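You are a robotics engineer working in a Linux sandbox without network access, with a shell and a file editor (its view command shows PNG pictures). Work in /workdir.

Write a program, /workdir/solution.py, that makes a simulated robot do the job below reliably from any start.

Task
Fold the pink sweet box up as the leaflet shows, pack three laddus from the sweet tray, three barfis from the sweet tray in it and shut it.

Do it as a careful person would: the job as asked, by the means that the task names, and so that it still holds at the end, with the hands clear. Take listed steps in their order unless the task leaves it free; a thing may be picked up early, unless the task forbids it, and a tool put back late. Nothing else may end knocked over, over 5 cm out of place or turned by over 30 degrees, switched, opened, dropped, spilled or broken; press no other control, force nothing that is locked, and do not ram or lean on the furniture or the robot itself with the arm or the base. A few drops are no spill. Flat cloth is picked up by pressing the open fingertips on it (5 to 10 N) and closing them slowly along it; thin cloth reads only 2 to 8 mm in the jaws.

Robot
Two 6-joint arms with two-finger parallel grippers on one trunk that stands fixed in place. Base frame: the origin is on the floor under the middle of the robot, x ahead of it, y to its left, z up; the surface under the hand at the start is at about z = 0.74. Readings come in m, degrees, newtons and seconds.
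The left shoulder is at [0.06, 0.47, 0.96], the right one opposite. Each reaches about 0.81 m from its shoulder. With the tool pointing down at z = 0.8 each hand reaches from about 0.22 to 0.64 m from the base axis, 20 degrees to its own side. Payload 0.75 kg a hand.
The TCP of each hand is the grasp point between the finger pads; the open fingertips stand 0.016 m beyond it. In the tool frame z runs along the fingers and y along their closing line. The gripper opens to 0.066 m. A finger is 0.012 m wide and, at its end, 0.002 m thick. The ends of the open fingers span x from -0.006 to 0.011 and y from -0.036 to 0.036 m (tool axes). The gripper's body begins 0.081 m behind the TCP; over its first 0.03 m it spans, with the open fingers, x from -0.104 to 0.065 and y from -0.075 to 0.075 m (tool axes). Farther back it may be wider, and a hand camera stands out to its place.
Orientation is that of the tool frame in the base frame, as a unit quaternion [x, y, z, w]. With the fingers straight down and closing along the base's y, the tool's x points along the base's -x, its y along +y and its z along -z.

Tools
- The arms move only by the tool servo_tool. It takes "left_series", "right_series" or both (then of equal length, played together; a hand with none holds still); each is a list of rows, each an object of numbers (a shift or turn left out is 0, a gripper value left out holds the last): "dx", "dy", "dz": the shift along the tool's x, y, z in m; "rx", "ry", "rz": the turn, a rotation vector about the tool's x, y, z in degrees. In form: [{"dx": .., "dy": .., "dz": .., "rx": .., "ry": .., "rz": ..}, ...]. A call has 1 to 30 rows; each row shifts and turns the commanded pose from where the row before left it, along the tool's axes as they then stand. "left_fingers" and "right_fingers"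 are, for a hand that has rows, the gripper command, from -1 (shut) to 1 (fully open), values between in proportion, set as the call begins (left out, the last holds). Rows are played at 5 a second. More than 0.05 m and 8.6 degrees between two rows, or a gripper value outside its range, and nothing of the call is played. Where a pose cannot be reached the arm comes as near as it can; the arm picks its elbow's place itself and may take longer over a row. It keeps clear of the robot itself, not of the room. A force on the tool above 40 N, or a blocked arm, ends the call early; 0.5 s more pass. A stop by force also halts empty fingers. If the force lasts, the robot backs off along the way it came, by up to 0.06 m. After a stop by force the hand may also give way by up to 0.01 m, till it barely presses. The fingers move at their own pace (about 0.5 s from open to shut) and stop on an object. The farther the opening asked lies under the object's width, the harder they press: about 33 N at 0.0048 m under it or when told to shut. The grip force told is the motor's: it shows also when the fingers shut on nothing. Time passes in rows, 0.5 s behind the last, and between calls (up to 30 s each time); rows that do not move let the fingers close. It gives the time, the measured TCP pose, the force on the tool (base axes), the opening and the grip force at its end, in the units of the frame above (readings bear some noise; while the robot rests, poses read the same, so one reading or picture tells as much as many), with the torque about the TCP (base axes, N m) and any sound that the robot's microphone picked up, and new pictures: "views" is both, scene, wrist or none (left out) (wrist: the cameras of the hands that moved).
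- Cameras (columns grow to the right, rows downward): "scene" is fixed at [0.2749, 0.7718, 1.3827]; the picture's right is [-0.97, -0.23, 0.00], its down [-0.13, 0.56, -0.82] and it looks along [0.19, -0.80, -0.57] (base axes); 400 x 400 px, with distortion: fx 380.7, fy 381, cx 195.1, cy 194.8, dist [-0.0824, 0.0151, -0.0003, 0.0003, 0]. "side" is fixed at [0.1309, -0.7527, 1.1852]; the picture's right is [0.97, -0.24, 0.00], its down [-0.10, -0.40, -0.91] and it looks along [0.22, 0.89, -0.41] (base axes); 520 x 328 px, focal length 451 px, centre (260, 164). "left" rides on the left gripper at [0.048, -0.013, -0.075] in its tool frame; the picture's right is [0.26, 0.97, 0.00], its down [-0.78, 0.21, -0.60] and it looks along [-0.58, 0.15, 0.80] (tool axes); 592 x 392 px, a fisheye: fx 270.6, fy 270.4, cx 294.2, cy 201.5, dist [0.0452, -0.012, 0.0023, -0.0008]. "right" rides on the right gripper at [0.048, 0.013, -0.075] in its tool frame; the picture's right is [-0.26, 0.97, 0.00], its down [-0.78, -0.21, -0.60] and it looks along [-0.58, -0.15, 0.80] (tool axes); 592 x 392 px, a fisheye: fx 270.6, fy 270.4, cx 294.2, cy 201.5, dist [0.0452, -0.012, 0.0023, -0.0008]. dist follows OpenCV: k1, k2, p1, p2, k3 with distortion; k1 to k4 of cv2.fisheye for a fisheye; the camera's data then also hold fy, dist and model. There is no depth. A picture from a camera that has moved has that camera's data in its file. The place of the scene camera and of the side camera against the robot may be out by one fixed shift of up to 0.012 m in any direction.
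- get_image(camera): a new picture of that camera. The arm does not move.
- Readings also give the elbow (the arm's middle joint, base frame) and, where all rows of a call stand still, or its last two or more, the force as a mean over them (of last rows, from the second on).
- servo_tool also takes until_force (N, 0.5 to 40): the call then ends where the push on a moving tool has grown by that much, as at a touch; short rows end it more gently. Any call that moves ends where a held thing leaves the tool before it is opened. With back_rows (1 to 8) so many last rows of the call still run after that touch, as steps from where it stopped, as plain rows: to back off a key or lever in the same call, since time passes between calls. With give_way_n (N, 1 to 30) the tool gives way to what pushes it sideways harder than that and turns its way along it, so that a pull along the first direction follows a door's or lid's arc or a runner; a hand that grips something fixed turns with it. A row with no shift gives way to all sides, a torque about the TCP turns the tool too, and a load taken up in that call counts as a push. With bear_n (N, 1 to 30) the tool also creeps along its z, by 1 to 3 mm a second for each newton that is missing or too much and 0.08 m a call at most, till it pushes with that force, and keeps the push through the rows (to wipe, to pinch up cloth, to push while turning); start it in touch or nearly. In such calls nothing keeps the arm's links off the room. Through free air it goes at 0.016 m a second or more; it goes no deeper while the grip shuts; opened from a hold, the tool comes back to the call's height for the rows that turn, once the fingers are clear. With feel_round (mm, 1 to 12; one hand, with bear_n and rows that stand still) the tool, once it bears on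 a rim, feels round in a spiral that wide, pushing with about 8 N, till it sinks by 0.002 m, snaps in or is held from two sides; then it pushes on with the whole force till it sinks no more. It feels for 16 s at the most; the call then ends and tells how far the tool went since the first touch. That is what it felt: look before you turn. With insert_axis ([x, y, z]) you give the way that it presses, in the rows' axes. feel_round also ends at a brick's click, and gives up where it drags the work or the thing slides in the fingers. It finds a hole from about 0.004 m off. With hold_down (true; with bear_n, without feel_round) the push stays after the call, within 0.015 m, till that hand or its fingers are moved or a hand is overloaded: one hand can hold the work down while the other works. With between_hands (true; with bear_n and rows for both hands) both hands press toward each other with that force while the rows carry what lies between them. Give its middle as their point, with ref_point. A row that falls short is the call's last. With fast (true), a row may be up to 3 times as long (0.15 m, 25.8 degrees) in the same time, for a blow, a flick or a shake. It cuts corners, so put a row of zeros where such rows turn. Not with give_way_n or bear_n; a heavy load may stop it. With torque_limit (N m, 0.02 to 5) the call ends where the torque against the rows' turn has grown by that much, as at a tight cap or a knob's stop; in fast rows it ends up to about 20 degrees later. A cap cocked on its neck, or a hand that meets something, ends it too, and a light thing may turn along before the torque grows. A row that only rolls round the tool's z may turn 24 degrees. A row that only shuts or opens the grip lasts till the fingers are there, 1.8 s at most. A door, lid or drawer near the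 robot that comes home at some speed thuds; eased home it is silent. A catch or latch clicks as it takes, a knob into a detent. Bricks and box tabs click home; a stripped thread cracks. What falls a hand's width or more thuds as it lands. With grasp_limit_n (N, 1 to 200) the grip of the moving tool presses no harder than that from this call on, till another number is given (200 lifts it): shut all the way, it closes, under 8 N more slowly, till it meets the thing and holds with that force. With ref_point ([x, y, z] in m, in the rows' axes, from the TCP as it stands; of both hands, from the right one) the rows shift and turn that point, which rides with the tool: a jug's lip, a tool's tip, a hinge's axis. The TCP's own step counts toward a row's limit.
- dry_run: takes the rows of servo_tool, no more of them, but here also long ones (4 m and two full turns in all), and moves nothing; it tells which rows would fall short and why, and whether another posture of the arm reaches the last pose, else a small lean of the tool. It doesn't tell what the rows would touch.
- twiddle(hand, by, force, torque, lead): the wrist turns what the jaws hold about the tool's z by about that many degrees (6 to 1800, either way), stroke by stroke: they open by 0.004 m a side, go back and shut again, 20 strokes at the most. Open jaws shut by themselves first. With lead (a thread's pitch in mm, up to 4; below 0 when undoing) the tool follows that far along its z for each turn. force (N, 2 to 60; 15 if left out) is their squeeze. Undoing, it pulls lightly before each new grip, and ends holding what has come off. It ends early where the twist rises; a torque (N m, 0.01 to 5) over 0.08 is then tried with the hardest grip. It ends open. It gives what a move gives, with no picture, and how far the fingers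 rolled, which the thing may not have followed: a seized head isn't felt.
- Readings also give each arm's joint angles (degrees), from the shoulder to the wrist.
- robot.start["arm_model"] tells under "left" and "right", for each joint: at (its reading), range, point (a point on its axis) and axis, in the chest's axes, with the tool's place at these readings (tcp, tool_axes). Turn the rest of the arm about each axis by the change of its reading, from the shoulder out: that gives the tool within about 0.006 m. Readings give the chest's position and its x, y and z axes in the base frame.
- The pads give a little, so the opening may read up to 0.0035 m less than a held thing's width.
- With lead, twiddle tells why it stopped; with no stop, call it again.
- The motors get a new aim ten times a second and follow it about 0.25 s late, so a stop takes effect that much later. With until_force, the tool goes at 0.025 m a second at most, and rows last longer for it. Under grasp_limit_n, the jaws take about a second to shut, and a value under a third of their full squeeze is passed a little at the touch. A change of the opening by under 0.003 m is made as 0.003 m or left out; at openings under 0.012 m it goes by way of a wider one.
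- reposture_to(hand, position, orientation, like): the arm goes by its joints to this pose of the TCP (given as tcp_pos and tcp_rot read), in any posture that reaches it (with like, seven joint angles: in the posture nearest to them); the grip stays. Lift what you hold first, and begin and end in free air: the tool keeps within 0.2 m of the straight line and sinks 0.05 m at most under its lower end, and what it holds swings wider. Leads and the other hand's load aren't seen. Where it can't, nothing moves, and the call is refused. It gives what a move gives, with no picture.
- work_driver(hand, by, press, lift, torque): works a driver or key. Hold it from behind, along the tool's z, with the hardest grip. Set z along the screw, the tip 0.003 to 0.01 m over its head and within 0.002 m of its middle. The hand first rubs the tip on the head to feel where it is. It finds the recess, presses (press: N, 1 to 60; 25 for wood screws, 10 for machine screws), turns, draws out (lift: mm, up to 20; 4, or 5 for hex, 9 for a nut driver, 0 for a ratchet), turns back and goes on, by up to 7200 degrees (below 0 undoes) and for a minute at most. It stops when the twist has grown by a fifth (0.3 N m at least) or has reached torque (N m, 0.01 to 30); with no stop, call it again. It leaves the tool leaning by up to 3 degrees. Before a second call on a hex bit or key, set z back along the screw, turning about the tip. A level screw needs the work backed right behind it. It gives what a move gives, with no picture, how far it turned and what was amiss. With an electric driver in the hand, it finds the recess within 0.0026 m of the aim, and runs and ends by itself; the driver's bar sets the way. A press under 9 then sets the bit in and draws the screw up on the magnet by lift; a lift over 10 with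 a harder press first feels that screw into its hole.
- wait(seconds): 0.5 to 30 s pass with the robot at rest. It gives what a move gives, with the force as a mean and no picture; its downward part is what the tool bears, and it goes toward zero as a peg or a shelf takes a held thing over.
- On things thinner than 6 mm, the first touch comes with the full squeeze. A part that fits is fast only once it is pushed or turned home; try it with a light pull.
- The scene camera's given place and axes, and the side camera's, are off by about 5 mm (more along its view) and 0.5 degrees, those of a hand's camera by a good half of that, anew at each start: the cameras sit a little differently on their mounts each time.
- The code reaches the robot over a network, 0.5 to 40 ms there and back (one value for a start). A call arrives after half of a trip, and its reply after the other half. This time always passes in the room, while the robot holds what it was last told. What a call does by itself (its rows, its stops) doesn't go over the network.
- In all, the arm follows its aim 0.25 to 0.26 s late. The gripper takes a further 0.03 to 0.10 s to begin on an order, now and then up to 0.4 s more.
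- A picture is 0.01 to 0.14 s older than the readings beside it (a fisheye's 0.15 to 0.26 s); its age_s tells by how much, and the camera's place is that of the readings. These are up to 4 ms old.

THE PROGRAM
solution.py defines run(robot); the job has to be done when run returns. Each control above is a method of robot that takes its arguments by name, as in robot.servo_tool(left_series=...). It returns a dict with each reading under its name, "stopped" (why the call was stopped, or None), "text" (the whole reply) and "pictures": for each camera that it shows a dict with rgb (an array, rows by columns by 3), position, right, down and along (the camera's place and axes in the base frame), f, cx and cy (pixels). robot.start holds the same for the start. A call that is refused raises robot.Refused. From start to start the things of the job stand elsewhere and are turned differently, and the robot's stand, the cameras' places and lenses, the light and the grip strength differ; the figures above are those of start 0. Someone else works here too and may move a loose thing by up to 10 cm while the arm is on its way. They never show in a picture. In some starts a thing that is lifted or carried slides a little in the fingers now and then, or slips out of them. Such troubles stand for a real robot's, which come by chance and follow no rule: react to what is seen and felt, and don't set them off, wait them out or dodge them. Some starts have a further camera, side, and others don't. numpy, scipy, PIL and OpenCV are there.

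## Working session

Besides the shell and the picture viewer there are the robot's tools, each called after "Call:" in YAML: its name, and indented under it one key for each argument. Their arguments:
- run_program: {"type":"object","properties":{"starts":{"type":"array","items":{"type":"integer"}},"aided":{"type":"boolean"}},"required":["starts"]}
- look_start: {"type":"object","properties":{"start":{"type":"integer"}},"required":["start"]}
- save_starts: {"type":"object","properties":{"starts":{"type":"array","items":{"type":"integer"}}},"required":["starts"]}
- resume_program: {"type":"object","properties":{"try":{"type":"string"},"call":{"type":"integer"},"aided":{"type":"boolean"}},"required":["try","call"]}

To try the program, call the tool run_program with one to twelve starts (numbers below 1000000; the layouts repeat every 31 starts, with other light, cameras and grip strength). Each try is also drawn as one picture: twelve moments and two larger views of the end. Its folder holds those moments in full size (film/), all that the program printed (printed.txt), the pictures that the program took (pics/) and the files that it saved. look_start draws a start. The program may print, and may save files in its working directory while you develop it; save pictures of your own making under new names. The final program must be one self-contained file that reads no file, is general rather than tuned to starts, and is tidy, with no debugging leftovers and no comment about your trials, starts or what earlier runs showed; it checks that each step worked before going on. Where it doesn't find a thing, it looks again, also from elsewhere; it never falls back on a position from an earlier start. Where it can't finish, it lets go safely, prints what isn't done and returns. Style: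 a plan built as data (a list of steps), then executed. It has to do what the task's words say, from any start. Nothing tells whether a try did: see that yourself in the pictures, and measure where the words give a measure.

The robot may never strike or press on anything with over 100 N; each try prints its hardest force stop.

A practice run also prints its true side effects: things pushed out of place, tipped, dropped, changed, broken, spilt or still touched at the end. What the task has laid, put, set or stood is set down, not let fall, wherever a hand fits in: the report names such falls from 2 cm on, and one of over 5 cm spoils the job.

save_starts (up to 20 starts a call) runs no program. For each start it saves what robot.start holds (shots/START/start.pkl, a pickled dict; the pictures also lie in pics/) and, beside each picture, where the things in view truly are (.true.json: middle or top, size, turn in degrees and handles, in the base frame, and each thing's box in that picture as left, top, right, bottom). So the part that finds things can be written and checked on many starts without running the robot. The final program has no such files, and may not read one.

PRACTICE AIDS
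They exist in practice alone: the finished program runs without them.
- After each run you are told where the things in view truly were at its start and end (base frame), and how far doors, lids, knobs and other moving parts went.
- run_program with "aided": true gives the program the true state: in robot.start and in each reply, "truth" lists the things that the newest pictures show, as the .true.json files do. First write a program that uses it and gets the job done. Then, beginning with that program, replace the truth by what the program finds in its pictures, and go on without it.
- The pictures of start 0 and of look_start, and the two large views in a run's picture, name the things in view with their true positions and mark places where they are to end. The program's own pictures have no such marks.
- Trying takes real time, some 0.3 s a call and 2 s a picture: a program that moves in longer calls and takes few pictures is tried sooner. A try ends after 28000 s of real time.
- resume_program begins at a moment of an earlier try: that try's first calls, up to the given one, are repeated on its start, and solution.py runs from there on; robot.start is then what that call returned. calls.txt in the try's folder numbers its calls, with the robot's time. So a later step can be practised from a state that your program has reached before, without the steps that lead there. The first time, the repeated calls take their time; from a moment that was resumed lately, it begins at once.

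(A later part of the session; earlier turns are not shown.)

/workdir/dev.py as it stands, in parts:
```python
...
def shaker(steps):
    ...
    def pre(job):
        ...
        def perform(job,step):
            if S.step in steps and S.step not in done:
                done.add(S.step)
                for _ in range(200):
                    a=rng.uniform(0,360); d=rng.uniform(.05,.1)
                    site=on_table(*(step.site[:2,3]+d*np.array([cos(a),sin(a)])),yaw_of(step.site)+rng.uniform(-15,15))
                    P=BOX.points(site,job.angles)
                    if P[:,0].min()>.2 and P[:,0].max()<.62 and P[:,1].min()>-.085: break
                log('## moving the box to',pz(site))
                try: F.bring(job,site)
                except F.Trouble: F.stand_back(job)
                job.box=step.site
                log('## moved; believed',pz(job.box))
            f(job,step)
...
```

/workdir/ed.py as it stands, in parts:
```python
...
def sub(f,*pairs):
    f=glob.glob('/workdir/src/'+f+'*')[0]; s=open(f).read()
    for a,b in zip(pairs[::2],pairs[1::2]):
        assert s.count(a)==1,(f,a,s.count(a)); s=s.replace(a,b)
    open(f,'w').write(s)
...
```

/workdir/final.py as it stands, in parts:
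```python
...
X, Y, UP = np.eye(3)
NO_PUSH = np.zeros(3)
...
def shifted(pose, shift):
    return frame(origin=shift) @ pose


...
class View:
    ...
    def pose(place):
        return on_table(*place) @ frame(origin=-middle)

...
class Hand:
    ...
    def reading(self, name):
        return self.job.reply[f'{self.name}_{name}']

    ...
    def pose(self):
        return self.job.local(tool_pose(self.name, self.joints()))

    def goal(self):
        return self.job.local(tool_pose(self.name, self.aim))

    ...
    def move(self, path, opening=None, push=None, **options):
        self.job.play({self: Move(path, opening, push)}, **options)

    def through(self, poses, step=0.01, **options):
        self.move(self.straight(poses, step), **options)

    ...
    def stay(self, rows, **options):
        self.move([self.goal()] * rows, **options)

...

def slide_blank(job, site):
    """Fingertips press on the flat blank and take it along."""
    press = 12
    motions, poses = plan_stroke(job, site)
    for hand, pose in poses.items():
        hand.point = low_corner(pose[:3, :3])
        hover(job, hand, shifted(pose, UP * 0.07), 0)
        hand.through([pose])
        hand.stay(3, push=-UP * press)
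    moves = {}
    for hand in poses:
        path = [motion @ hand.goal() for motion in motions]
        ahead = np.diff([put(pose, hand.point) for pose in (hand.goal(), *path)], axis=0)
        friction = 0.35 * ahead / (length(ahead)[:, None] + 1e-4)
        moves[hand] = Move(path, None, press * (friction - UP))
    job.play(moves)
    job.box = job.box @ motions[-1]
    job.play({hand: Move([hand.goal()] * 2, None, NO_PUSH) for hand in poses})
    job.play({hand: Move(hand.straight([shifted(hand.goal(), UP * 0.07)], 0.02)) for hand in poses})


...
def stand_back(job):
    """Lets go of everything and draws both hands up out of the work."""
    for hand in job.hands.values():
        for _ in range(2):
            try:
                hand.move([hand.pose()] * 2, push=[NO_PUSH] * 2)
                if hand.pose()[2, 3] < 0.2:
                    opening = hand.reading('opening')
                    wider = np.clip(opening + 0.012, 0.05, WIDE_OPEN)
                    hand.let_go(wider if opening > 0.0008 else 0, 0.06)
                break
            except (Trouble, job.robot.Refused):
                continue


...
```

```bash
cd /workdir && cat src/e_motion.py src/f_looking.py
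```

```text
# ---------------------------------------------------------------------------------------- moving

ROWS_PER_CALL = 30
FULL_GRIP = 200
DOWN = leaning(180)
OPEN_HAND = np.r_[HAND_BODY, finger_surface(-1, WIDE_OPEN)[::3], finger_surface(1, WIDE_OPEN)[::3]]
Move = namedtuple('Move', 'path opening push', defaults=(None, None))


def as_rows(commands):
    steps = [gap(np.eye(4), inverse(start) @ end) for start, end in zip(commands, commands[1:])]
    return [dict(zip(('dx', 'dy', 'dz', 'rx', 'ry', 'rz'), map(float, step))) for step in steps]


def harmless_stop(reply, holding):
    """The row after which a call ended for no reason that matters; None if it ran to its end."""
    for name, why in reply.items():
        if 'out of reach' in name:
            short = re.search(r'row (\d+).*take that pose.*by ([\d.]+) m and ([\d.]+) deg', why)
            if not short or float(short[2]) > 0.004 or float(short[3]) > 6:
                raise Trouble('a pose is out of reach')
            return int(short[1])
    if reply['stopped']:
        loose = re.search(r'row (\d+).*held thing', reply['stopped'])
        if holding or not loose:
            raise Trouble(reply['stopped'])
        return int(loose[1])
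    return None


class Hand:
    """One arm. The poses and forces that it takes and gives are in the box's frame."""

    def __init__(self, job, name):
        self.job, self.name, self.sign = job, name, SIGN[name]
        self.offsets, self.mount = np.zeros(6), np.eye(4)
        self.point, self.bias, self.watching = tip(), np.zeros(6), False
        self.settle()

    def settle(self):
        """Aims at where the arm is now, with no push."""
        read = joints_for(self.name, self.read_pose())
        self.command = tool_pose(self.name, read - sag(self.name, read))
        self.aim, self.push = read + self.offsets, NO_PUSH
        self.lead, self.give = np.zeros((2, 6))

    def renew(self, command):
        """Gives the robot a commanded pose outright, since a stop makes it drop both arms' ones."""
        self.job.call('reposture_to', hand=self.name, position=command[:3, 3].tolist(),
                      orientation=Rotation.from_matrix(command[:3, :3]).as_quat().tolist(),
                      like=list(self.reading('joint angles')))

    def start_afresh(self):
        """Drops any push; returns whether the robot's commanded pose is known exactly now."""
        self.settle()
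        try:
            self.renew(self.command)
        except self.job.robot.Refused:
            self.command = self.read_pose()
            return False
        return True

    def reading(self, name):
        return self.job.reply[f'{self.name}_{name}']

    def read_pose(self):
        axes = Rotation.from_quat(self.reading('tcp_rot')).as_matrix()
        return frame(axes, self.reading('tcp_pos'))

    def joints(self):
        return joints_for(self.name, self.read_pose()) + self.offsets

    def pose(self):
        return self.job.local(tool_pose(self.name, self.joints()))

    def goal(self):
        return self.job.local(tool_pose(self.name, self.aim))

    def miss(self):
        return put(self.pose(), self.point) - put(self.goal(), self.point)

    def at(self, axes, place):
        return at(axes, place, self.point)

    def told_mount(self):
        return inverse(self.read_pose()) @ camera_pose(self.job.reply['pictures'][self.name])

    def view(self):
        tool, picture = tool_pose(self.name, self.joints()), self.job.reply['pictures'][self.name]
        fingers = [put(tool, finger_surface(finger, self.reading('opening'))) for finger in (-1, 1)]
        return View(picture, tool @ self.told_mount() @ self.mount, fingers)

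    def pushes(self, move):
        """The force for each pose of a move; a single force is built up along the way."""
        last = self.push @ self.job.box[:3, :3]
        push = last if move.push is None else np.asarray(move.push, float)
        return push if push.ndim == 2 else np.linspace(last, push, len(move.path) + 1)[1:]

    def commands(self, path, pushes):
        """Poses that lead the soft joints by what their sag, their friction and the push take."""
        commands = [self.command]
        for pose, push in zip(path, pushes):
            pose, self.push = self.job.box @ pose, self.job.box[:3, :3] @ push
            joints = joints_for(self.name, pose)
            _, axes, places = chain(self.name, joints)
            give = (np.cross(put(pose, self.point) - places, self.push) * axes).sum(1) / STIFFNESS
            self.lead = np.clip(self.lead + 8 * (joints - self.aim) + 3 * (give - self.give),
                                -DEAD_BAND, DEAD_BAND)
            self.aim, self.give = joints, give
            asked = joints - self.offsets + self.lead + self.bias + give - sag(self.name, joints)
            asked = np.clip(asked, MOTOR_LOW, MOTOR_HIGH)
            commands += line(commands[-1], tool_pose(self.name, asked), 0.045, 8.2)
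        self.command, self.watching = commands[-1], False
        return commands

    def straight(self, poses, step=0.01):
        path = [self.goal()]
        for pose in poses:
            path += line(path[-1], pose, step, 6, self.point)
        return path[1:]

    def by_joints(self, pose):
        """A way to the pose on which the joints turn evenly; it goes round the box if need be."""
        job, start, ways = self.job, self.goal(), []
        detours = [(np.zeros(3), UP * 0.05, UP * 0.1, -end[:3, 2] * 0.07) for end in (start, pose)]
        for out, into in sorted(product(*detours), key=lambda shifts: length(shifts).sum()):
            stops = [shifted(start, out)] * int(out.any()) + [shifted(pose, into)] * int(into.any())
            if stops and room(self.name, [job.box @ stop for stop in stops]) < 0:
                continue
            joints = [joints_for(self.name, job.box @ stop) for stop in (start, *stops, pose)]
            path = [job.local(step) for leg in zip(joints, joints[1:])
                    for step in joint_path(self.name, *leg)]
            gaps = BOX.distances(job.angles, np.array([put(step, OPEN_HAND)
                                                       for step in (start, *path)])).min(1)
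            ways.append((gaps.min() - min(gaps[0], gaps[-1], 0.03), path))
            if ways[-1][0] > -0.003:
                break
        return max(ways, key=lambda way: way[0])[1]

    def move(self, path, opening=None, push=None, **options):
        self.job.play({self: Move(path, opening, push)}, **options)

    def through(self, poses, step=0.01, **options):
        self.move(self.straight(poses, step), **options)

    def swing(self, pose, **options):
        self.move(self.by_joints(pose), free=True, **options)

    def stay(self, rows, **options):
        self.move([self.goal()] * rows, **options)

    def ease_off(self):
        if length(self.push) > 8:
            self.stay(2, push=NO_PUSH)

    def rise(self, height):
        self.ease_off()
        self.through([shifted(self.goal(), UP * height)], 0.02, push=NO_PUSH)

    def let_go(self, opening, back):
        """Opens the fingers and draws them back along their length."""
        self.ease_off()
        self.stay(2, opening=opening, push=NO_PUSH)
        self.through([self.goal() @ frame(origin=-UP * back)], 0.02)

    def grip(self, least, most):
        self.stay(4, opening=0, grasp_limit_n=FULL_GRIP)
        self.check_hold(least, most)

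    def is_busy(self):
        """Whether the hand presses on the box or pinches it."""
        pinches = self.reading('grip_force') > 8 and self.reading('opening') > 0.001
        return pinches or length(self.push) > 8

    def check_hold(self, least, most=WIDE_OPEN):
        if not least <= self.reading('opening') <= most:
            raise Trouble(f'the {self.name} hand does not hold what it should')


class Job:
    """The robot, and what is known of the things on the table."""

    def __init__(self, robot):
        self.robot, self.reply = robot, robot.start
        self.box, self.angles = on_table(0, 0, 0), dict(FLAT)
        self.tray = self.tray_home = None
        self.sightings, self.packed, self.grasps_tried = [], [], []
        self.sounds, self.in_step = '', False
        self.hands = {name: Hand(self, name) for name in SIGN}
        self.left, self.right = self.hands.values()

    def local(self, pose):
        return inverse(self.box) @ pose

    def panel(self, name, **angles):
        return BOX.frames({**self.angles, **angles})[name]

    def call(self, control, **arguments):
        self.reply = getattr(self.robot, control)(**arguments)
        self.sounds += str(self.reply.get('heard') or '')

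    def wait(self, seconds):
        self.call('wait', seconds=seconds)

    def play(self, moves, free=False, look=False, holding=False, **options):
        """Plays the moves of one or both hands together.

        free: they end in free air, so that what they miss by can be made up for from now on.
        look: the hands come to rest and take pictures. holding: a lost hold is trouble.
        """
        in_step = self.in_step or all([hand.start_afresh() for hand in self.hands.values()])
        self.in_step = False
        series = {hand: hand.commands(move.path, hand.pushes(move)) for hand, move in moves.items()}
        count, done = max(map(len, series.values())) - 1 + (2 if look else 0), 0
        for hand, move in moves.items():
            series[hand] += [hand.command] * (count + 1 - len(series[hand]))
            if move.opening is not None:
                fingers = np.clip(2 * move.opening / WIDE_OPEN - 1, -1, 1)
                options[f'{hand.name}_fingers'] = float(fingers)
        while done < count:
            last = min(done + ROWS_PER_CALL, count)
            rows = {f'{hand.name}_series': as_rows(series[hand][done:last + 1]) for hand in moves}
            views = {'views': 'wrist'} if look and last == count else {}
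            self.call('servo_tool', **rows, **views, **options)
            row = harmless_stop(self.reply, holding)
            if row is not None:
                last = done + max(row, 1)
                for hand in self.hands.values():
                    hand.renew(series[hand][last] if hand in series else hand.command)
            done = last
        if look and row is not None:
            self.call('servo_tool', views='wrist',
                      **{f'{hand.name}_series': as_rows([hand.command] * 3) for hand in moves})
        self.in_step = in_step
        for hand in moves if free else ():
            hand.bias = np.clip(hand.bias + 0.5 * (hand.aim - hand.joints()), -0.03, 0.03)
# --------------------------------------------------------------------------------------- looking

# The direction, in tool axes, in which a hand's camera sees best past the fingers.
CLEAR_SIGHT = unit([-0.40, 0, 0.92])
CAMERA_PLACE = np.array([0.048, 0, -0.075])
WORK_MIDDLE = np.array([0.35, 0.10, 0.77])

# Places of the left and the right camera: from which the box is watched, and out of the way.
WATCH_POSTS = (((0.28, 0.31, 1.03), (0.28, -0.15, 1.03)),
               ((0.25, 0.21, 1.10), (0.25, -0.04, 1.10)),
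               ((0.36, 0.36, 1.06), (0.36, -0.12, 1.06)))
PARKING_POST = ((0.30, 0.42, 1.07), (0.30, -0.29, 1.07))

# Places of a hand's camera, and headings, from which the flat blank is sighted.
SURVEY_POSTS = {
    'left': (((0.24, 0.14, 1.08), 0), ((0.42, 0.30, 1.02), -110), ((0.33, 0.02, 1.00), 50),
             ((0.44, 0.14, 0.99), 100), ((0.30, 0.30, 0.97), -50)),
    'right': (((0.25, 0.00, 1.08), 10), ((0.44, -0.06, 1.04), 100), ((0.32, 0.05, 0.98), -30),
              ((0.34, -0.14, 1.00), 70), ((0.40, 0.03, 1.00), 140)),
}
OFFSET_SPREAD = np.radians([2, 1.5, 1.5, 4, 2, 4])
MOUNT_SPREAD = np.repeat([0.003, 0.3], 3)
POSE_NOISE = np.repeat([0.0007, 0.15], 3)
Sighting = namedtuple('Sighting', 'hand joints mount camera weights round')


def aimed(eye, target, heading):
    """The pose of a hand whose camera sees the target from `eye`, its fingers toward `heading`."""
    away = -np.array([cos(heading), sin(heading), 0])
    axes = tool_axes(np.subtract(target, eye), away) @ tool_axes(CLEAR_SIGHT, X).T
    return at(axes, np.asarray(eye), CAMERA_PLACE)


def to_post(job, hand, post):
    pose = aimed(post[hand.name == 'right'], WORK_MIDDLE, 0)
    return Move(hand.by_joints(job.local(pose)), WIDE_OPEN)


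def park(job, hand):
    job.play({hand: to_post(job, hand, PARKING_POST)}, free=True)


def watch(job, post=WATCH_POSTS[0]):
    hands = job.hands.values()
    job.play({hand: to_post(job, hand, post) for hand in hands}, free=True, look=True)
    for hand in hands:
        hand.watching = True
    return [hand.view() for hand in hands]


def level(pose):
    return on_table(*pose[:2, 3], yaw_of(pose))


def merit(fit):
    return fit.matched * fit.support


def inspect(job, doubts=()):
    """Takes both hands clear and finds the box, and the angles of the creases that are in doubt."""
    for post in WATCH_POSTS:
        views = watch(job, post)
        fit = fit_box(views, level(job.box), job.angles, doubts)
        if not is_good(fit):
            poses = search_box(views, job.angles)
            rivals = [fit_box(views, pose, job.angles, doubts) for pose in poses]
            fit = max([fit, *rivals], key=merit)
        if is_good(fit):
            job.box, job.angles = fit.pose, fit.angles
            return
    raise Trouble('the box is not to be seen')


def sight_box(job, hand):
    """Makes sure where the box is, from the picture that this hand has just taken near it."""
    views = [hand.view()]
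    fit, rival = (fit_edges(views, BOX, pose, job.angles, loose_creases(job.angles),
                            (16, 10, 6, 4, 3), (0.005, 1.5))
                  for pose in (job.box, *fit_area(views, BOX, job.angles, [job.box], 0.008)))
    if merit(rival) > 1.15 * merit(fit):
        fit = rival
    if is_good(fit, 0.38 if fit.matched > 120 else 0.45) and is_near(fit.pose, job.box, 0.012, 6):
        job.box = fit.pose
    elif not any(each.is_busy() for each in job.hands.values()):
        raise Trouble('the box is not where it was')


def approach(job, hand, pose, opening):
    """Takes a hand to a pose and looks from there; the other one, if it is idle, makes way."""
    moves = {other: to_post(job, other, PARKING_POST)
             for other in job.hands.values() if other.watching and other is not hand}
    job.play({**moves, hand: Move(hand.by_joints(pose), opening)}, free=True, look=True)


def hover(job, hand, pose, opening):
    """Takes a hand to a pose near the box, as the box is seen from there."""
    approach(job, hand, pose, opening)
    sight_box(job, hand)
    if not is_near(hand.goal(), pose, 0.004, 2):
        hand.through([pose], free=True, look=True)


def find_blank(job):
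    """Finds the flat blank roughly, with cameras that are not yet calibrated."""
    for post in (None, *WATCH_POSTS):
        pictures = job.reply.get('pictures', {}).values()
        views = watch(job, post) if post else [View(one, camera_pose(one)) for one in pictures]
        fits = [fit_camera(view, pose) for view in views for pose in search_box([view], FLAT)]
        fits = [fit for fit in fits if is_good(fit) and fit.matched >= 80]
        if fits:
            job.box = max(fits, key=merit).pose
            return
    raise Trouble('the blank is not to be seen')


def sight_blank(job, hand, number):
    """Sightings of the blank from several postures, with the camera's pose in the box's frame."""
    sightings, middle = [], put(job.box, BLANK_MIDDLE)
    for eye, heading in SURVEY_POSTS[hand.name]:
        poses = [aimed(eye, middle, heading + turn) for turn in (0, 25, -25, 50, -50)]
        for pose in [pose for pose in poses if room(hand.name, [pose]) > 0][:1]:
            approach(job, hand, job.local(pose), WIDE_OPEN)
            fit = fit_camera(hand.view(), job.box)
            if is_good(fit) and fit.matched >= 60:
                spread = 4 * np.linalg.inv(fit.information)[3:, 3:] + np.diag(POSE_NOISE ** 2)
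                sightings.append(Sighting(hand.name, hand.joints() - hand.offsets,
                                          hand.told_mount(), inverse(fit.pose) @ fit.cameras[0],
                                          np.linalg.cholesky(np.linalg.inv(spread)).T, number))
    park(job, hand)
    return sightings


def solve_arms(sightings, box):
    """Joint offsets and camera mounts that fit all sightings, the box's last pose, the misfit."""
    rounds = sightings[-1].round + 1

    def state(x):
        arms = {name: (part[:6] * OFFSET_SPREAD, frame(rotation(part[9:] * MOUNT_SPREAD[3:]),
                                                       part[6:9] * MOUNT_SPREAD[:3]))
                for name, part in zip(SIGN, x[:24].reshape(2, 12))}
        return arms, [on_table(*place) for place in x[24:].reshape(rounds, 3) * [MM, MM, 1]]

    def misses(x):
        arms, boxes = state(x)
        return np.concatenate([x[:24]] + [
            one.weights @ gap(boxes[one.round] @ one.camera, tool_pose(
                one.hand, one.joints + arms[one.hand][0]) @ one.mount @ arms[one.hand][1])
            for one in sightings])

    places = np.tile([*box[:2, 3] / MM, yaw_of(box)], (rounds, 1))
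    for one in sightings:
        seen = tool_pose(one.hand, one.joints) @ one.mount @ inverse(one.camera)
        places[one.round] = *seen[:2, 3] / MM, yaw_of(seen)
    rough = least_squares(misses, np.r_[np.zeros(24), places.ravel()])
    fine = least_squares(misses, rough.x, loss='soft_l1', f_scale=2)
    arms, boxes = state(fine.x)
    return arms, boxes[-1], np.sqrt(np.mean(fine.fun[24:] ** 2))


def survey(job):
    """Calibrates both arms on the flat blank, which must have lain still meanwhile."""
    number = job.sightings[-1].round + 1 if job.sightings else 0
    if not job.sightings:
        find_blank(job)
    park(job, job.right)
    new = [sight_blank(job, hand, number) for hand in job.hands.values()]
    if min(map(len, new)) < 3:
        raise Trouble('the blank was not seen often enough')
    sightings = job.sightings + new[0] + new[1]
    arms, box, misfit = solve_arms(sightings, job.box)
    if misfit > 2.5:
        raise Trouble('the pictures of the blank do not agree')
    job.sightings, job.box = sightings, box
    for name, hand in job.hands.items():
        hand.aim = hand.aim - hand.offsets + arms[name][0]
        hand.offsets, hand.mount = arms[name]
```

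```bash
cd /workdir && sed -n 1,150p src/h_folding.py; sed -n 1,60p runs/088_start47/log.txt | cut -c1-220
```

```text
# --------------------------------------------------------------------------------------- folding

ROLL_X, PINCH_LEAN = 15, 3
LOCKED_FRONT = {'front': 89.5, 'top': 88, 'inner': 92, 'left side': 89, 'right side': 89,
                'left front ear': 89.5, 'right front ear': 89.5}
SHUT_LID = {'back': 88, 'lid': 93, 'tuck': 87, 'left back ear': 88, 'right back ear': 88}


def on_blank(panel_frame, x, y, off=0):
    return put(panel_frame, mm(x, y, off))


def pin(job, hand, place, attitude):
    """Holds the box down with the shut fingers on its base."""
    axes = leaning(*attitude)
    hand.point = low_corner(axes)
    hover(job, hand, hand.at(axes, mm(*place, 73)), 0)
    hand.through([hand.at(axes, mm(*place, 3.3))])
    hand.stay(3, push=-UP * 18)


def lift_edge(job, hand, name, axes, edge, outward):
    """A fingertip slides over the table to a flat panel's edge and takes it up by friction."""
    force, top, start = 11, 41, edge + outward * 0.006
    hand.through([hand.at(axes, start + UP * 0.012)], 0.02, free=True)
    hand.move([hand.at(axes, start + mm(0, 0, height)) for height in (6, 3, 1.5, 0.5, 0.5)],
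              push=np.outer((0, 0, 0, -2, -4), UP))
    floor = edge + UP * (put(hand.pose(), hand.point)[2] - 0.0007)
    slide = np.array([(6, 2, 0, 0), (6, 1, 0, 2), (6, 0, 0, 6), (4.5, 0, 2, 6), (3, 0, 4.5, 6),
                      (1.5, 0, 6.5, 6), (0, 0, 9, 6), (0, 0, 11, 6), (0, 0, force + 2, 6)])
    hand.move([hand.at(axes, floor + (outward * out + UP * up) * MM) for out, up in slide[:, :2]],
              push=-slide[:, 2:] @ [outward, UP])
    centre, axis = BOX.crease(name, FLAT)
    touch, angles = put(hand.pose(), hand.point), np.r_[0, 2, np.arange(4.5, top, 3)]
    hand.move([hand.at(rotation(axis * 0.6 * angle) @ axes, put(about(centre, axis, angle), touch))
               for angle in angles],
              push=[rotation(axis * angle) @ (UP * 2 * ramp(angle, 0, 10) - outward * force)
                    for angle in angles])
    held = length(hand.miss()) < 0.008
    hand.through([hand.at(axes, put(hand.goal(), hand.point) + outward * 0.012)], push=NO_PUSH)
    return held


def fold_side(job, side, pin_place, pin_attitude):
    """Lifts a side by its edge, then gets a finger behind it and bends it well past upright."""
    hand, helper, name = job.hands[side], job.hands[OTHER[side]], f'{side} side'
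    outward, opening, depth, top = X * hand.sign, 0.04, 0.010, 136
    axes, edge = leaning(-90, 9 * hand.sign), mm(136.5 * hand.sign, 0, 0)
    centre, axis = BOX.crease(name, FLAT)

    def behind(angle, radius=0.045):
        return centre + rotation(axis * angle) @ (outward * radius - UP * CARD / 2)

    def under(angle):
        return np.maximum(behind(angle) - UP * depth, [-1, -1, 0])

    pin(job, helper, pin_place, pin_attitude)
    hand.point = low_corner(axes, np.sign(axes[:, 1] @ outward), opening)
    hover(job, hand, hand.at(axes, edge + outward * 0.007 + UP * 0.06), opening)
    rest = max(job.angles[name], 14)
    lifts = (lift_edge(job, hand, name, axes, edge, outward) for _ in range(3))
    if job.angles[name] < 9 and not any(lifts):
        raise Trouble(f'the {name} slips off the fingertip')
    hand.through([hand.at(axes, under(rest) + outward * 0.008)], 0.005)
    hand.through([hand.at(axes, under(rest))], 0.004)
    angles = np.arange(rest, 90, 6)
    hand.move([hand.at(axes, under(angle)) for angle in angles],
              push=[rotation(axis * angle) @ (UP * 3 - outward * 4 * cos(angle))
                    for angle in angles])
    axes = leaning(-90, 25 * hand.sign)
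    hand.through([hand.at(axes, behind(angle, 0.035)) for angle in np.linspace(90, top, 9)],
                 push=rotation(axis * top) @ UP * 4)
    job.wait(12)
    hand.through([hand.at(axes, behind(angle, 0.038)) for angle in np.arange(top - 10, 64, -12)],
                 push=NO_PUSH)
    job.angles[name] = 83
    hand.rise(0.05)
    helper.rise(0.08)


def touching(panel, panel_frame, pose, surface, off):
    """This pose, shifted along the panel's normal till the surface is `off` from its outer face."""
    points = put(inverse(panel_frame) @ pose, surface)
    depth = max(points[panel.outside(points) < 0, 2], default=0)
    return shifted(pose, -panel_frame[:3, 2] * (CARD / 2 + depth + off))


def fold_ear(job, side, end, pin_place, pin_attitude, first_lean, last_lean, most_spin, radius):
    """The flat inside of a finger, turning with the ear, bends it well past square."""
    hand, helper = job.hands[side], job.hands[OTHER[side]]
    name, wall, toward = f'{side} {end} ear', f'{side} side', 1 if end == 'back' else -1
    opening, top, standing = 0.045, 148, job.angles[wall]
    finger = np.sign(leaning(-90)[0, 1] * hand.sign)

    def pose(angle, off=0.0):
        lean = np.add(first_lean, np.subtract(last_lean, first_lean) * ramp(angle, 40, 110))
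        axes = leaning(-90 + hand.sign * toward * np.clip(angle, 0, most_spin), *lean)
        wall_angle = np.interp(angle, [0, 50, 90, 150],
                               [standing, min(standing, 84), min(standing, 82), 74])
        ear = job.panel(name, **{wall: wall_angle, name: angle})
        place = on_blank(ear, hand.sign * (99.5 + 8 * ramp(angle, 40, 90)),
                         toward * (65.7 + radius))
        return touching(BOX.panels[name], ear, hand.at(axes, place),
                        finger_surface(finger, opening), off)

    pin(job, helper, pin_place, pin_attitude)
    hand.point = tip(finger, opening)
    start, along = min(job.angles[name], 0), job.panel(wall)[:3, 0] * hand.sign
    hover(job, hand, shifted(pose(start, 0.010), along * 0.06), opening)
    hand.through([pose(start, 0.008)])
    for angles in (np.linspace(start, 30, 3), (45, 60, 75, 90), np.linspace(105, top, 4)):
        hand.through([pose(angle) for angle in angles])
    job.wait(8)
    hand.through([pose(angle, 0.003) for angle in np.arange(top - 15, 69, -15)], 0.012)
    job.angles.update({name: 84, wall: 73})
    hand.rise(0.055)
    helper.rise(0.08)


def square_side(job, side):
    wall = f'{side} side'
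    take_wall(job, job.left, wall, wall_pose(wall, -90))
    job.angles[wall] = 84
    job.left.let_go(0.025, 0.06)


def tip_over(job, hand, name, top):
    """Tips the held box over a crease, so that the table bends the panel beyond it."""
    centre, axis = BOX.crease(name, job.angles)
    held, angles = hand.goal(), np.linspace(0, top, top // 8 + 5)
    hand.point = put(inverse(held), centre + axis * (axis @ (held[:3, 3] - centre)))
    path = [about(centre, axis, -angle) @ held for angle in angles]
    pushes = [-UP * 6 * ramp(angle, 0, 8) for angle in angles]
    hand.move(path[:7], push=pushes[:7])
    if hand.miss()[2] < 0.012:
        hand.move(path[7:], push=pushes[7:])
        job.wait(8)
    else:
        path = path[:7]
    hand.move(path[::-1], push=NO_PUSH)
    hand.point = tip()


def crease_front(job):
    """Creases the front wall far enough for a finger to get under it."""
    hand, ear = job.right, job.panel('right front ear')
    across = ear[:3, 2]
    down = unit(across * across[2] - UP)
    hand.point = tip()
    pose = hand.at(np.c_[np.cross(across, down), across, down], on_blank(ear, 112, -92))
=== 0 find the blank @0
    fit_camera (316,210,49.0) m162 s0.90
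    fit_camera (232,277,-128.0) m97 s0.56
    fit_camera (263,223,131.0) m82 s0.42
    fit_camera (336,237,48.0) m142 s0.82
    fit_camera (244,307,-133.0) m87 s0.47
    fit_camera (336,234,47.2) m142 s0.82
    fit_camera (319,227,49.0) m340 s0.74
    fit_camera (234,298,-131.2) m266 s0.65
1 2s survey>park>start_afresh>renew  
2 3s survey>park>start_afresh>renew  
3 5s survey>park R9 e-2.0,-0.3,-0.0 F2,-2,0 o65.9/0  
4 7s survey>sight_blank L6 e1.4,0.3,1.6 F-0,-3,-0 o65.9/0  
    fit_camera (334,238,47.4) m123 s0.81
5 11s survey>sight_blank L18 e-2.2,1.5,-0.3 F0,0,2 o65.9/0  
    fit_camera (318,235,48.2) m109 s0.66
6 18s survey>sight_blank L30 e1.9,0.2,1.0 F1,4,-0 o65.9/0  
7 19s survey>sight_blank L1 e1.9,0.1,1.0 F2,4,-0 o65.9/0  
    fit_camera (331,228,50.6) m109 s0.62
8 21s survey>sight_blank L7 e2.0,0.2,0.2 F1,-3,-0 o65.9/0  
    fit_camera (318,234,46.6) m105 s0.55
9 26s survey>sight_blank L23 e-0.7,0.0,0.0 F0,-3,0 o65.9/0  
    fit_camera (319,232,45.8) m106 s0.74
10 29s survey>sight_blank>park L9 e-0.8,-2.7,-1.9 F1,-1,-0 o65.9/0  
11 32s survey>sight_blank R12 e-4.8,4.1,-3.7 F-4,-1,-0 o65.9/0  
    fit_camera (310,229,43.4) m133 s0.83
12 36s survey>sight_blank R18 e1.6,-3.3,2.0 F-5,1,-1 o65.9/0  
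    fit_camera (313,245,44.2) m174 s0.73
13 41s survey>sight_blank R23 e-1.0,-1.5,-1.8 F-1,0,1 o65.9/0  
    fit_camera (322,218,46.6) m108 s0.61
14 45s survey>sight_blank R14 e1.0,-0.3,2.3 F4,0,-1 o65.9/0  
    fit_camera (333,250,45.8) m182 s0.84
15 48s survey>sight_blank R15 e1.4,1.6,0.6 F-6,-2,-1 o65.9/0  
    fit_camera (311,233,45.0) m136 s0.61
16 53s survey>sight_blank>park R19 e1.4,-0.6,1.0 F2,-1,-0 o65.9/0  
    cal left [ 0.27 -0.18 -0.45 -2.87 -1.    1.05] [-1.8 -1.4 -1. ] [ 0.11 -0.01  0.02]
    cal right [ 0.83  0.06  0.44 -4.83  0.39 -2.35] [ 2.4  0.4 -0.2] [-0.03 -0.08 -0.1 ]
    cal box (322,208,48.2) err 2.0,-3.7,-0.8 misfit 0.33 9
=== 1 put the tray aside @16
17 56s put_tray_aside>find_tray>tray_views R10 e-2.0,1.5,-0.6 F-4,0,1 o65.9/0  
    fit_tray (399,-194,17.7) moved 2.0,-0.5,0.1 err -0.3,-5.7,-0.3 m83 s0.67
    fit_tray (395,-192,137.6) moved 2.1,-11.0,4.8 err -4.1,-4.1,-60.4 m12 s0.09
    fit_tray (399,-194,17.7) moved 2.0,-0.5,0.1 err -0.3,-5.7,-0.3 m83 s0.67
    fit_tray (350,-152,43.2) moved 0.2,3.9,-2.4 err -48.8,35.9,25.2 m9 s0.08
18 58s put_tray_aside>shift_tray>swing R7 e-1.9,-1.4,-2.1 F-1,0,1 o34.0/0  
    fit_tray (400,-194,17.9) moved 0.9,-0.3,-0.5 err 0.6,-6.0,-0.1 m41 s0.49
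    fit_tray (400,-194,17.9) moved 0.9,-0.3,0.2 err 0.6,-6.0,-0.1 m41 s0.49
    fit_tray (400,-194,17.9) moved 2.9,0.3,0.3 err 0.6,-6.0,-0.1 m41 s0.49
    fit_tray (397,-208,157.9) moved 0.6,-1.5,-0.5 err -1.7,-19.8,-40.1 m6 s0.08
    fit_tray (400,-194,17.9) moved 3.5,-0.0,0.3 err 0.5,-6.0,-0.1 m41 s0.49
    fit_tray (397,-208,157.9) moved 0.6,-1.5,-0.5 err -1.7,-19.8,-40.1 m6 s0.08
19 60s put_tray_aside>shift_tray R4 e3.3,-1.6,0.3 F1,0,1 o34.0/0  
20 61s put_tray_aside>shift_tray R4 e0.7,-0.6,1.2 F-0,-0,0 o34.0/0  
21 63s put_tray_aside>shift_tray>grip R4 e0.5,-0.6,0.6 F-2,0,7 o2.7/20  
22 69s put_tray_aside>shift_tray R30 e1.1,4.1,11.1 F3,1,-4 o2.7/21  
23 70s put_tray_aside>shift_tray R3 e-2.4,0.3,0.4 F-4,1,8 o2.7/21  
24 72s put_tray_aside>shift_tray>let_go R2 e-2.6,-0.3,-2.1 F1,-1,4 o24.6/0  
25 73s put_tray_aside>shift_tray>let_go R4 e-0.1,-1.5,-1.1 F-0,-0,-2 o24.6/0  
26 76s tray_is_aside>find_tray>tray_views R15 e0.1,1.6,-0.8 F-3,1,-2 o65.9/0  
    fit_tray (416,-203,89.1) moved 3.4,-1.3,0.7 err 0.4,-6.3,-0.9 m92 s0.75
```

```bash
cd /workdir && sed -n 60,130p runs/088_start47/log.txt | cut -c1-200; cat ed.py; cat stub; cat tb; sed -n 1,60p src/b_arm.py
```

```text
    fit_tray (416,-203,89.1) moved 3.4,-1.3,0.7 err 0.4,-6.3,-0.9 m92 s0.75
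    fit_tray (416,-203,89.1) moved 1.5,-5.2,-0.9 err 0.5,-6.2,-0.9 m91 s0.74
=== 2 lay the blank ready @26
27 80s bring>slide_blank>hover L13 e-0.4,0.8,-1.0 F1,-1,1 o0.0/16 R13 e0.3,0.0,-0.6 F3,-1,-0 o65.9/0  
    sight_box (323,208,48.0) moved 1.0,-0.1,-0.2 err 3.0,-3.8,-1.0 m60 s0.94
28 82s bring>slide_blank L8 e-0.4,2.5,2.7 F-4,9,34 o0.0/16 [320,212,742,49] 
29 83s bring>slide_blank L3 e-0.1,2.2,2.9 F-1,-1,3 o9.5/0 [320,211,742,49] {'stopped': 'stopped in row 2 (left hand): the force on the tool passed its limit at 46 N (the readings are from after the '}
!! TROUBLE stopped in row 2 (left hand): the force on the tool passed its limit at 46 N (the readings are from after the stop); the commanded pose is now the measured one bring>slide_blank>harmless_st
30 84s stand_back>start_afresh>renew  
31 84s stand_back>start_afresh>renew  
32 86s stand_back L2 e-0.0,0.0,0.1 F0,1,0 o0.0/0  
33 86s stand_back>let_go L2 e0.1,-0.1,0.2 F-0,0,0 o0.0/0  
34 88s stand_back>let_go L3 e1.7,-3.2,2.2 F-1,-0,-2 o0.0/0  
35 88s stand_back R2 e-1.0,-0.2,-0.5 F-2,2,-0 o65.9/0  
36 91s inspect>watch L10 e1.7,0.1,3.8 F0,-1,-2 o65.9/0 R10 e0.5,-1.7,0.6 F-3,-1,1 o65.9/0  
   fit_box (323,207,48.2) err 3.2,-4.2,-0.8 m304 s0.82 0.1s
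!! TROUBLE it does not look right afterwards 
37 92s stand_back L2 e0.0,-0.5,1.8 F0,0,-2 o65.9/0  
38 93s stand_back R2 e0.3,-0.5,-0.2 F-1,-0,0 o65.9/0  
39 96s bring>slide_blank>hover L10 e0.6,0.8,-2.5 F1,0,1 o0.0/16  
    sight_box (323,208,47.9) moved -0.1,1.1,-0.3 err 3.1,-3.1,-1.1 m62 s0.95
40 98s bring>slide_blank L8 e-1.0,2.2,2.7 F-1,4,26 o0.0/17  
41 99s bring>slide_blank L3 e-0.9,2.3,2.7 F-2,6,33 o0.0/16  
42 103s bring>slide_blank>hover R15 e-1.2,4.9,5.2 F-6,-2,0 o0.0/16  
    sight_box (323,208,47.9) moved 0.0,0.0,0.0 err 3.1,-3.1,-1.1 m68 s0.42
43 105s bring>slide_blank R7 e-0.2,2.2,2.7 F-4,-1,0 o0.0/17  
44 106s bring>slide_blank R3 e1.6,2.5,1.9 F6,3,12 o0.0/17  
45 107s bring>slide_blank L30 e-31.4,252.6,2.8 F-4,13,33 o4.3/8 
      JOINTS [22.9, 14.3, 0.0, 143.4, -5.1, 21.7, 22.1] cmd [-29.6  45.   80.9   1.3  52.3  19. ] [499.7 224.2 754.5] aim [-28.7  44.6  81.   -1.3  51.6  20. ] read [0.291, 0.3796, 0.7587] 
      TEXT clock: 106.8 left joints allow a turn about the tool's z of: [200.0, -150.0] right joints allow a turn about the tool's z of: [200.0, -150.0] stops so far: 2, the hardest at 47 N stopped in
      R30 e34.5,75.6,6.4 F-5,-2,1 o0.0/17 
      JOINTS [65.9, 61.1, 0.0, 48.3, 15.0, 49.3, -24.9] cmd [63.2 49.4 72.6 -8.6 38.4 33.8] [342.3  47.1 764. ] aim [ 66.1  50.   72.8 -13.3  38.   31.7] read [0.2888, 0.1385, 0.772] 
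      TEXT clock: 106.8 left joints allow a turn about the tool's z of: [200.0, -150.0] right joints allow a turn about the tool's z of: [200.0, -150.0] stops so far: 2, the hardest at 47 N stopped in
      [322,208,742,48] {'stopped': 'stopped in row 3 (left hand): the force on the tool passed its limit at 47 N (the readings are from after the '}
!! TROUBLE stopped in row 3 (left hand): the force on the tool passed its limit at 47 N (the readings are from after the stop); the commanded pose is now the measured one bring>slide_blank>harmless_st
46 108s stand_back>start_afresh>renew [321,208,742,48] 
47 108s stand_back>start_afresh>renew  
48 109s stand_back L2 e-0.7,1.1,0.8 F-0,2,-0 o0.0/0  
49 110s stand_back>let_go L2 e-0.6,0.8,0.9 F1,1,-1 o0.0/0  
50 111s stand_back>let_go L3 e0.0,-0.6,0.9 F1,0,-2 o0.0/0  
51 112s stand_back R2 e0.1,0.0,0.3 F-4,-2,0 o0.0/16  
52 113s stand_back>let_go R2 e-0.0,0.4,0.8 F-4,-1,0 o0.0/17  
53 114s stand_back>let_go R3 e1.1,1.3,-4.7 F4,3,-0 o0.0/17  
54 118s inspect>watch L15 e0.4,-3.2,3.6 F1,0,-1 o65.9/0 R15 e2.1,-0.4,0.1 F3,-1,-0 o65.6/0  
   fit_box (325,204,47.2) err 3.8,-4.3,-0.8 m309 s0.82 0.1s
!! TROUBLE it does not look right afterwards 
55 119s stand_back L2 e0.5,0.3,-2.4 F-1,1,-0 o65.9/0  
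56 120s stand_back R2 e0.4,0.3,0.4 F-2,0,-0 o65.6/0  
57 122s bring>slide_blank>hover L10 e-2.6,1.9,-2.4 F-0,-0,1 o0.0/17  
    sight_box (325,205,47.0) moved 0.1,0.9,-0.2 err 3.9,-3.5,-1.0 m61 s0.95
58 125s bring>slide_blank L8 e-0.9,2.7,2.8 F-3,6,28 o0.0/17  
59 126s bring>slide_blank L3 e-0.9,2.8,2.8 F-2,4,32 o0.0/16  
60 130s bring>slide_blank>hover R15 e-0.9,1.2,-0.3 F-5,-1,1 o0.0/16  
    sight_box (325,205,47.0) moved 0.0,0.0,0.0 err 3.9,-3.5,-1.0 m64 s0.41
61 132s bring>slide_blank R7 e1.7,0.9,2.5 F-5,-2,2 o0.0/17 [322,208,742,48] 
62 133s bring>slide_blank R3 e2.1,1.0,2.0 F10,4,11 o0.0/16  
63 134s bring>slide_blank L30 e-28.9,232.1,3.1 F1,-3,3 o0.5/1 
      JOINTS [23.4, 16.4, 0.0, 139.0, -4.7, 23.7, 19.3] cmd [-29.6  45.   80.6   1.5  52.4  18.8] [501.1 224.4 755.2] aim [-28.8  44.9  80.3  -1.2  51.9  19.7] read [0.311, 0.3685, 0.7588] 
      TEXT clock: 134.4 left joints allow a turn about the tool's z of: [190.0, -150.0] right joints allow a turn about the tool's z of: [190.0, -150.0] stops so far: 3, the hardest at 47 N stopped in
      R30 e25.4,60.7,6.0 F-5,-1,2 o0.0/17 
      JOINTS [65.3, 57.9, 0.0, 54.6, 13.7, 46.4, -21.3] cmd [63.1 49.3 72.5 -8.7 38.5 33.5] [343.   47.3 765.1] aim [ 66.1  49.9  73.  -13.2  37.9  31.3] read [0.2947, 0.1221, 0.7711] 
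      TEXT clock: 134.4 left joints allow a turn about the tool's z of: [190.0, -150.0] right joints allow a turn about the tool's z of: [190.0, -150.0] stops so far: 3, the hardest at 47 N stopped in
      [331,195,742,44] {'stopped': 'stopped in row 5 (left hand): the force on the tool passed its limit at 40 N (the readings are from after the '}
!! TROUBLE stopped in row 5 (left hand): the force on the tool passed its limit at 40 N (the readings are from after the stop); the commanded pose is now the measured one bring>slide_blank>harmless_st
64 135s stand_back>start_afresh>renew  
65 136s stand_back>start_afresh>renew  
66 137s stand_back L2 e0.3,0.4,0.1 F0,-1,-1 o0.0/0  
67 138s stand_back>let_go L2 e0.3,0.4,0.1 F1,-1,-1 o0.0/0  
68 139s stand_back>let_go L3 e-0.8,-0.4,1.3 F1,-0,-1 o0.0/0  
69 140s stand_back R2 e0.4,-1.1,0.2 F0,-1,-1 o0.0/17  
70 141s stand_back>let_go R2 e0.4,-1.1,0.3 F1,-0,-0 o0.0/17  
import glob
def sub(f,*pairs):
    f=glob.glob('/workdir/src/'+f+'*')[0]; s=open(f).read()
    for a,b in zip(pairs[::2],pairs[1::2]):
        assert s.count(a)==1,(f,a,s.count(a)); s=s.replace(a,b)
    open(f,'w').write(s)
def redef(f,name,new):
    """replaces a top-level def"""
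    import re
    f=glob.glob('/workdir/src/'+f+'*')[0]; s=open(f).read()
    m=re.search(r'^def %s\(.*?(?=^\S|\Z)'%name,s,re.S|re.M); assert m,name
    body=m.group(0); tail=body[len(body.rstrip('\n')):]
    open(f,'w').write(s[:m.start()]+new.strip('\n')+(tail if new.strip() else '')+s[m.end():])
#!/bin/bash
cd /workdir; ./build
cat > solution.py <<E
import sys; sys.path.insert(0,'/workdir')
import dev
def run(robot): dev.main(robot,$1)
E
#!/bin/bash
# troubles and repeated steps of runs matching $1
for d in /workdir/runs/$1*; do echo "## $(basename $d) $(grep -a '^END' $d/log.txt | cut -c1-22)"; awk '/^=== /{s=$2} /!!|REFUSED|Error|stopped|heard.*thud/{if($0!~/held thing left.*/||s!=12) print s": "$0}' $d/log.txt | grep -av "^[0-9]*: [0-9]* .*'stopped'" | cut -c1-${2:-170}; done
# -------------------------------------------------------------------------------------- the arms

SHOULDER = {'left': np.array([0.06, 0.47, 0.96]), 'right': np.array([0.06, -0.47, 0.96])}
JOINT_AXES = (UP, Y, Y, UP, Y, UP)
LINKS = np.array([[0, 0, 0], [0.0595, 0, 0.3], [0, 0, 0.2], [0, 0, 0.1], [0, 0, 0.105],
                  [0, 0, 0.095]])
UPPER_ARM, FOREARM, HAND = np.hypot(0.0595, 0.3), 0.3, 0.2
ELBOW_SET = np.arctan2(0.0595, 0.3)
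JOINT_LOW = np.radians([-170, -102, 26, -167, 15, -167])
JOINT_HIGH = np.radians([170, 68, 175, 167, 116, 167])
MOTOR_LOW = np.radians([-174, -103, 22, -174, -104, -174])
MOTOR_HIGH = np.radians([174, 69.5, 177, 174, 125, 174])
DEAD_BAND = np.radians([0.05, 0.72, 0.40, 0.18, 0.2, 0.18])
STIFFNESS = np.array([68, 350, 380, 60, 90, 10.0])
SAG_PER_TORQUE = np.radians([0, 0.17, 0.08, 0.65, 0.8, 0])
LINK_MASSES = np.array([0, 0.8, 0.35, 0.4, 0.1, 0.7])
WIDE_OPEN = 0.066

# What the hands keep clear of: the robot's platform and the leaflet that leans at the far side.
PLATFORM_EDGE, PLATFORM_TOP = 0.18, 0.835
LEAFLET_FOOT, LEAFLET_LEAN = 0.625, 20
HAND_BODY = np.r_[grid((-0.045, 0.03), (-0.075, 0.075), (-0.12, -0.081), step=0.02),
                  grid((-0.125, -0.045), (-0.025, 0.025), (-0.15, -0.087), step=0.02),
                  grid((0.03, 0.065), (-0.03, 0.03), (-0.11, -0.07), step=0.02),
                  grid((-0.035, 0.035), (-0.04, 0.04), (-0.22, -0.12), step=0.03),
                  grid((-0.015, 0.015), (-0.02, 0.02), (-0.08, -0.01), step=0.03)]


def chain(arm, joints):
    """The tool's pose, and each joint's axis and place."""
    axes, place, joint_axes, places = np.eye(3), SHOULDER[arm], [], []
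    for axis, link, angle in zip(JOINT_AXES, LINKS, np.degrees(joints)):
        joint_axes.append(axes @ axis)
        places.append(place)
        axes = axes @ rotation(axis * angle)
        place = place + axes @ link
    return frame(axes, place), np.array(joint_axes), np.array(places)


def tool_pose(arm, joints):
    return chain(arm, joints)[0]


def joints_for(arm, pose):
    wrist = pose[:3, 3] - HAND * pose[:3, 2] - SHOULDER[arm]
    waist = np.arctan2(wrist[1], wrist[0])
    bend = np.arccos(np.clip((wrist @ wrist - UPPER_ARM ** 2 - FOREARM ** 2)
                             / (2 * UPPER_ARM * FOREARM), -1, 1))
    shoulder = (np.arctan2(length(wrist[:2]), wrist[2]) - ELBOW_SET
                - np.arctan2(FOREARM * np.sin(bend), UPPER_ARM + FOREARM * np.cos(bend)))
    elbow = bend + ELBOW_SET
    forearm = rotation(UP * np.degrees(waist)) @ rotation(Y * np.degrees(shoulder + elbow))
    rest = forearm.T @ pose[:3, :3]
    return np.array([waist, shoulder, elbow, np.arctan2(rest[1, 2], rest[0, 2]),
                     np.arccos(np.clip(rest[2, 2], -1, 1)), np.arctan2(rest[2, 1], -rest[2, 0])])


def sag(arm, joints):
    """How far the joints give under the arm's own weight."""
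    pose, axes, places = chain(arm, joints)
```

```bash
cd /workdir && cp -r src exp/src_088 && python3 - <<'E'
from ed import *
sub('j','''    for hand in job.hands.values():
        for _ in range(2):
            try:
                hand.move([hand.pose()] * 2, push=[NO_PUSH] * 2)''','''    for hand in [hand for hand in job.hands.values() if not hand.watching]:
        for _ in range(2):
            try:
                hand.move([hand.pose()] * 2, push=[NO_PUSH] * 2)''')
sub('g','''def slide_blank(job, site):''','''def press_down(hand, pose, force):
    """Sets a fingertip on the card by feel, since an arm is stiff near its shoulder."""
    hand.through([shifted(pose, UP * 0.004)])
    hand.stay(3, push=-UP * force)
    for _ in range(4):
        if hand.reading('wrist_force')[2] > 0.9 * force:
            break
        hand.move([shifted(hand.goal(), -UP * 0.0015)] * 2)


def slide_blank(job, site):''','''        hand.through([pose])
        hand.stay(3, push=-UP * press)
''','''        press_down(hand, pose, press)
''')
sub('h','''shifted(pose(start, 0.010), along * 0.06), opening)
    hand.through([pose(start, 0.008)])''','''shifted(pose(start, 0.014), along * 0.06), opening)
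    hand.through([pose(start, 0.013)])''')
E
sed -i 's/P\[:,0\].min()>.2 and P\[:,0\].max()<.62/P[:,0].min()>.165 and P[:,0].max()<.63/' dev.py
./stub "stop=3,tries=4" && python3 dry2.py 3 | tail -30
```

```text
3 401 l5 r5 bring2:18 l5 r5 bring11:7 bring14:7 bring15:7
   15 l bring>shift_box>take_wall {'plat': 10}
   15 l bring>shift_box {'box': 1}
   21 l shut_lid {'box': 1}
   21 l shut_lid {'jump': 7}
```

Call:
resume_program:
  try: "088_start47"
  call: 26
  aided: true

```text
start 47: the program ran to its end; ended at 291 s after 94 calls; force stops 1, the hardest at 52 N; side effects: sw tray was pushed out of place; picture: runs/089_start47/film.png
truly, at the start (base frame, m): pink sweet box middle [0.32, 0.212, 0.741], turned 49.0 degrees; laddu middle [0.339, -0.129, 0.76], turned -172.0 degrees; pink sweet box inside top [0.319, 0.213, 0.743], turned 49.0 degrees; laddu middle [0.363, -0.2, 0.76], turned 148.0 degrees; laddu middle [0.386, -0.271, 0.76], turned 108.0 degrees; barfi middle [0.412, -0.105, 0.754], turned 24.0 degrees; barfi middle [0.459, -0.247, 0.754], turned 14.0 degrees; barfi middle [0.435, -0.176, 0.754], turned 19.0 degrees; pink sweet box left front ear middle [0.316, 0.064, 0.741], turned to -0.0 degrees (shut 90.0, open 0.0); pink sweet box front wall middle [0.389, 0.151, 0.741], turned to -0.0 degrees (shut 90.0, open 0.0); pink sweet box wall top middle [0.408, 0.134, 0.741], turned to -0.0 degrees (shut 90.0, open 0.0); pink sweet box inner wall middle [0.428, 0.118, 0.741], turned to -0.0 degrees (shut 90.0, open 0.0); pink sweet box left side middle [0.245, 0.126, 0.741], turned to 0.0 degrees (shut 90.0, open 0.0); pink sweet box left back ear middle [0.176, 0.186, 0.741], turned to 0.0 degrees (shut 90.0,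 open 0.0); pink sweet box right front ear middle [0.466, 0.236, 0.741], turned to -0.0 degrees (shut 90.0, open 0.0); pink sweet box back wall middle [0.251, 0.272, 0.741], turned to -0.0 degrees (shut 90.0, open 0.0)
truly, at the end (base frame, m): pink sweet box middle [0.345, 0.099, 0.742], turned -87.0 degrees; laddu middle [0.341, -0.234, 0.76], turned -100.0 degrees; pink sweet box inside top [0.347, 0.099, 0.743], turned -87.0 degrees; laddu middle [0.415, -0.235, 0.76], turned -141.0 degrees; laddu middle [0.49, -0.241, 0.76], turned 177.0 degrees; barfi middle [0.341, -0.158, 0.754], turned 96.0 degrees; barfi middle [0.493, -0.165, 0.754], turned 84.0 degrees; barfi middle [0.416, -0.159, 0.754], turned 90.0 degrees; sweet tray middle [0.416, -0.197, 0.747], turned 90.0 degrees; pink sweet box left side middle [0.339, 0.213, 0.742], turned to 0.0 degrees (shut 90.0, open 0.0); pink sweet box left front ear middle [0.244, 0.207, 0.742], turned to 0.0 degrees (shut 90.0, open 0.0); pink sweet box left back ear middle [0.43, 0.218, 0.742], turned to 0.0 degrees (shut 90.0, open 0.0); pink sweet box right side middle [0.352, -0.015, 0.742], turned to 0.0 degrees (shut 90.0, open 0.0); pink sweet box right front ear middle [0.258, -0.02, 0.742], turned to 0.0 degrees (shut 90.0, open 0.0); pink sweet box right back ear middle [0.443, -0.01, 0.742], turned to 0.0 degrees (shut 90.0, open 0.0); pink sweet box left lid wing middle [0.52, 0.213, 0.742], turned to -0.0 degrees (shut 90.0, open 0.0)
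truly, parts that move: pink sweet box left front ear turns from 90 (shut) to 0 (open) degrees: -0 at the start, -0 to -0 on the way, 0 at the end; pink sweet box front wall turns from 90 (shut) to 0 (open) degrees: -0 at the start, -0 to -0 on the way, 0 at the end; pink sweet box wall top turns from 90 (shut) to 0 (open) degrees: -0 at the start, -0 to -0 on the way, 0 at the end; pink sweet box inner wall turns from 90 (shut) to 0 (open) degrees: -0 at the start, -0 to -0 on the way, 0 at the end; pink sweet box left side turns from 90 (shut) to 0 (open) degrees: 0 at the start, 0 to 0 on the way, 0 at the end; pink sweet box left back ear turns from 90 (shut) to 0 (open) degrees: 0 at the start, 0 to 0 on the way, 0 at the end; pink sweet box right front ear turns from 90 (shut) to 0 (open) degrees: -0 at the start, -0 to -0 on the way, 0 at the end; pink sweet box back wall turns from 90 (shut) to 0 (open) degrees: -0 at the start, -0 to -0 on the way, 0 at the end
```

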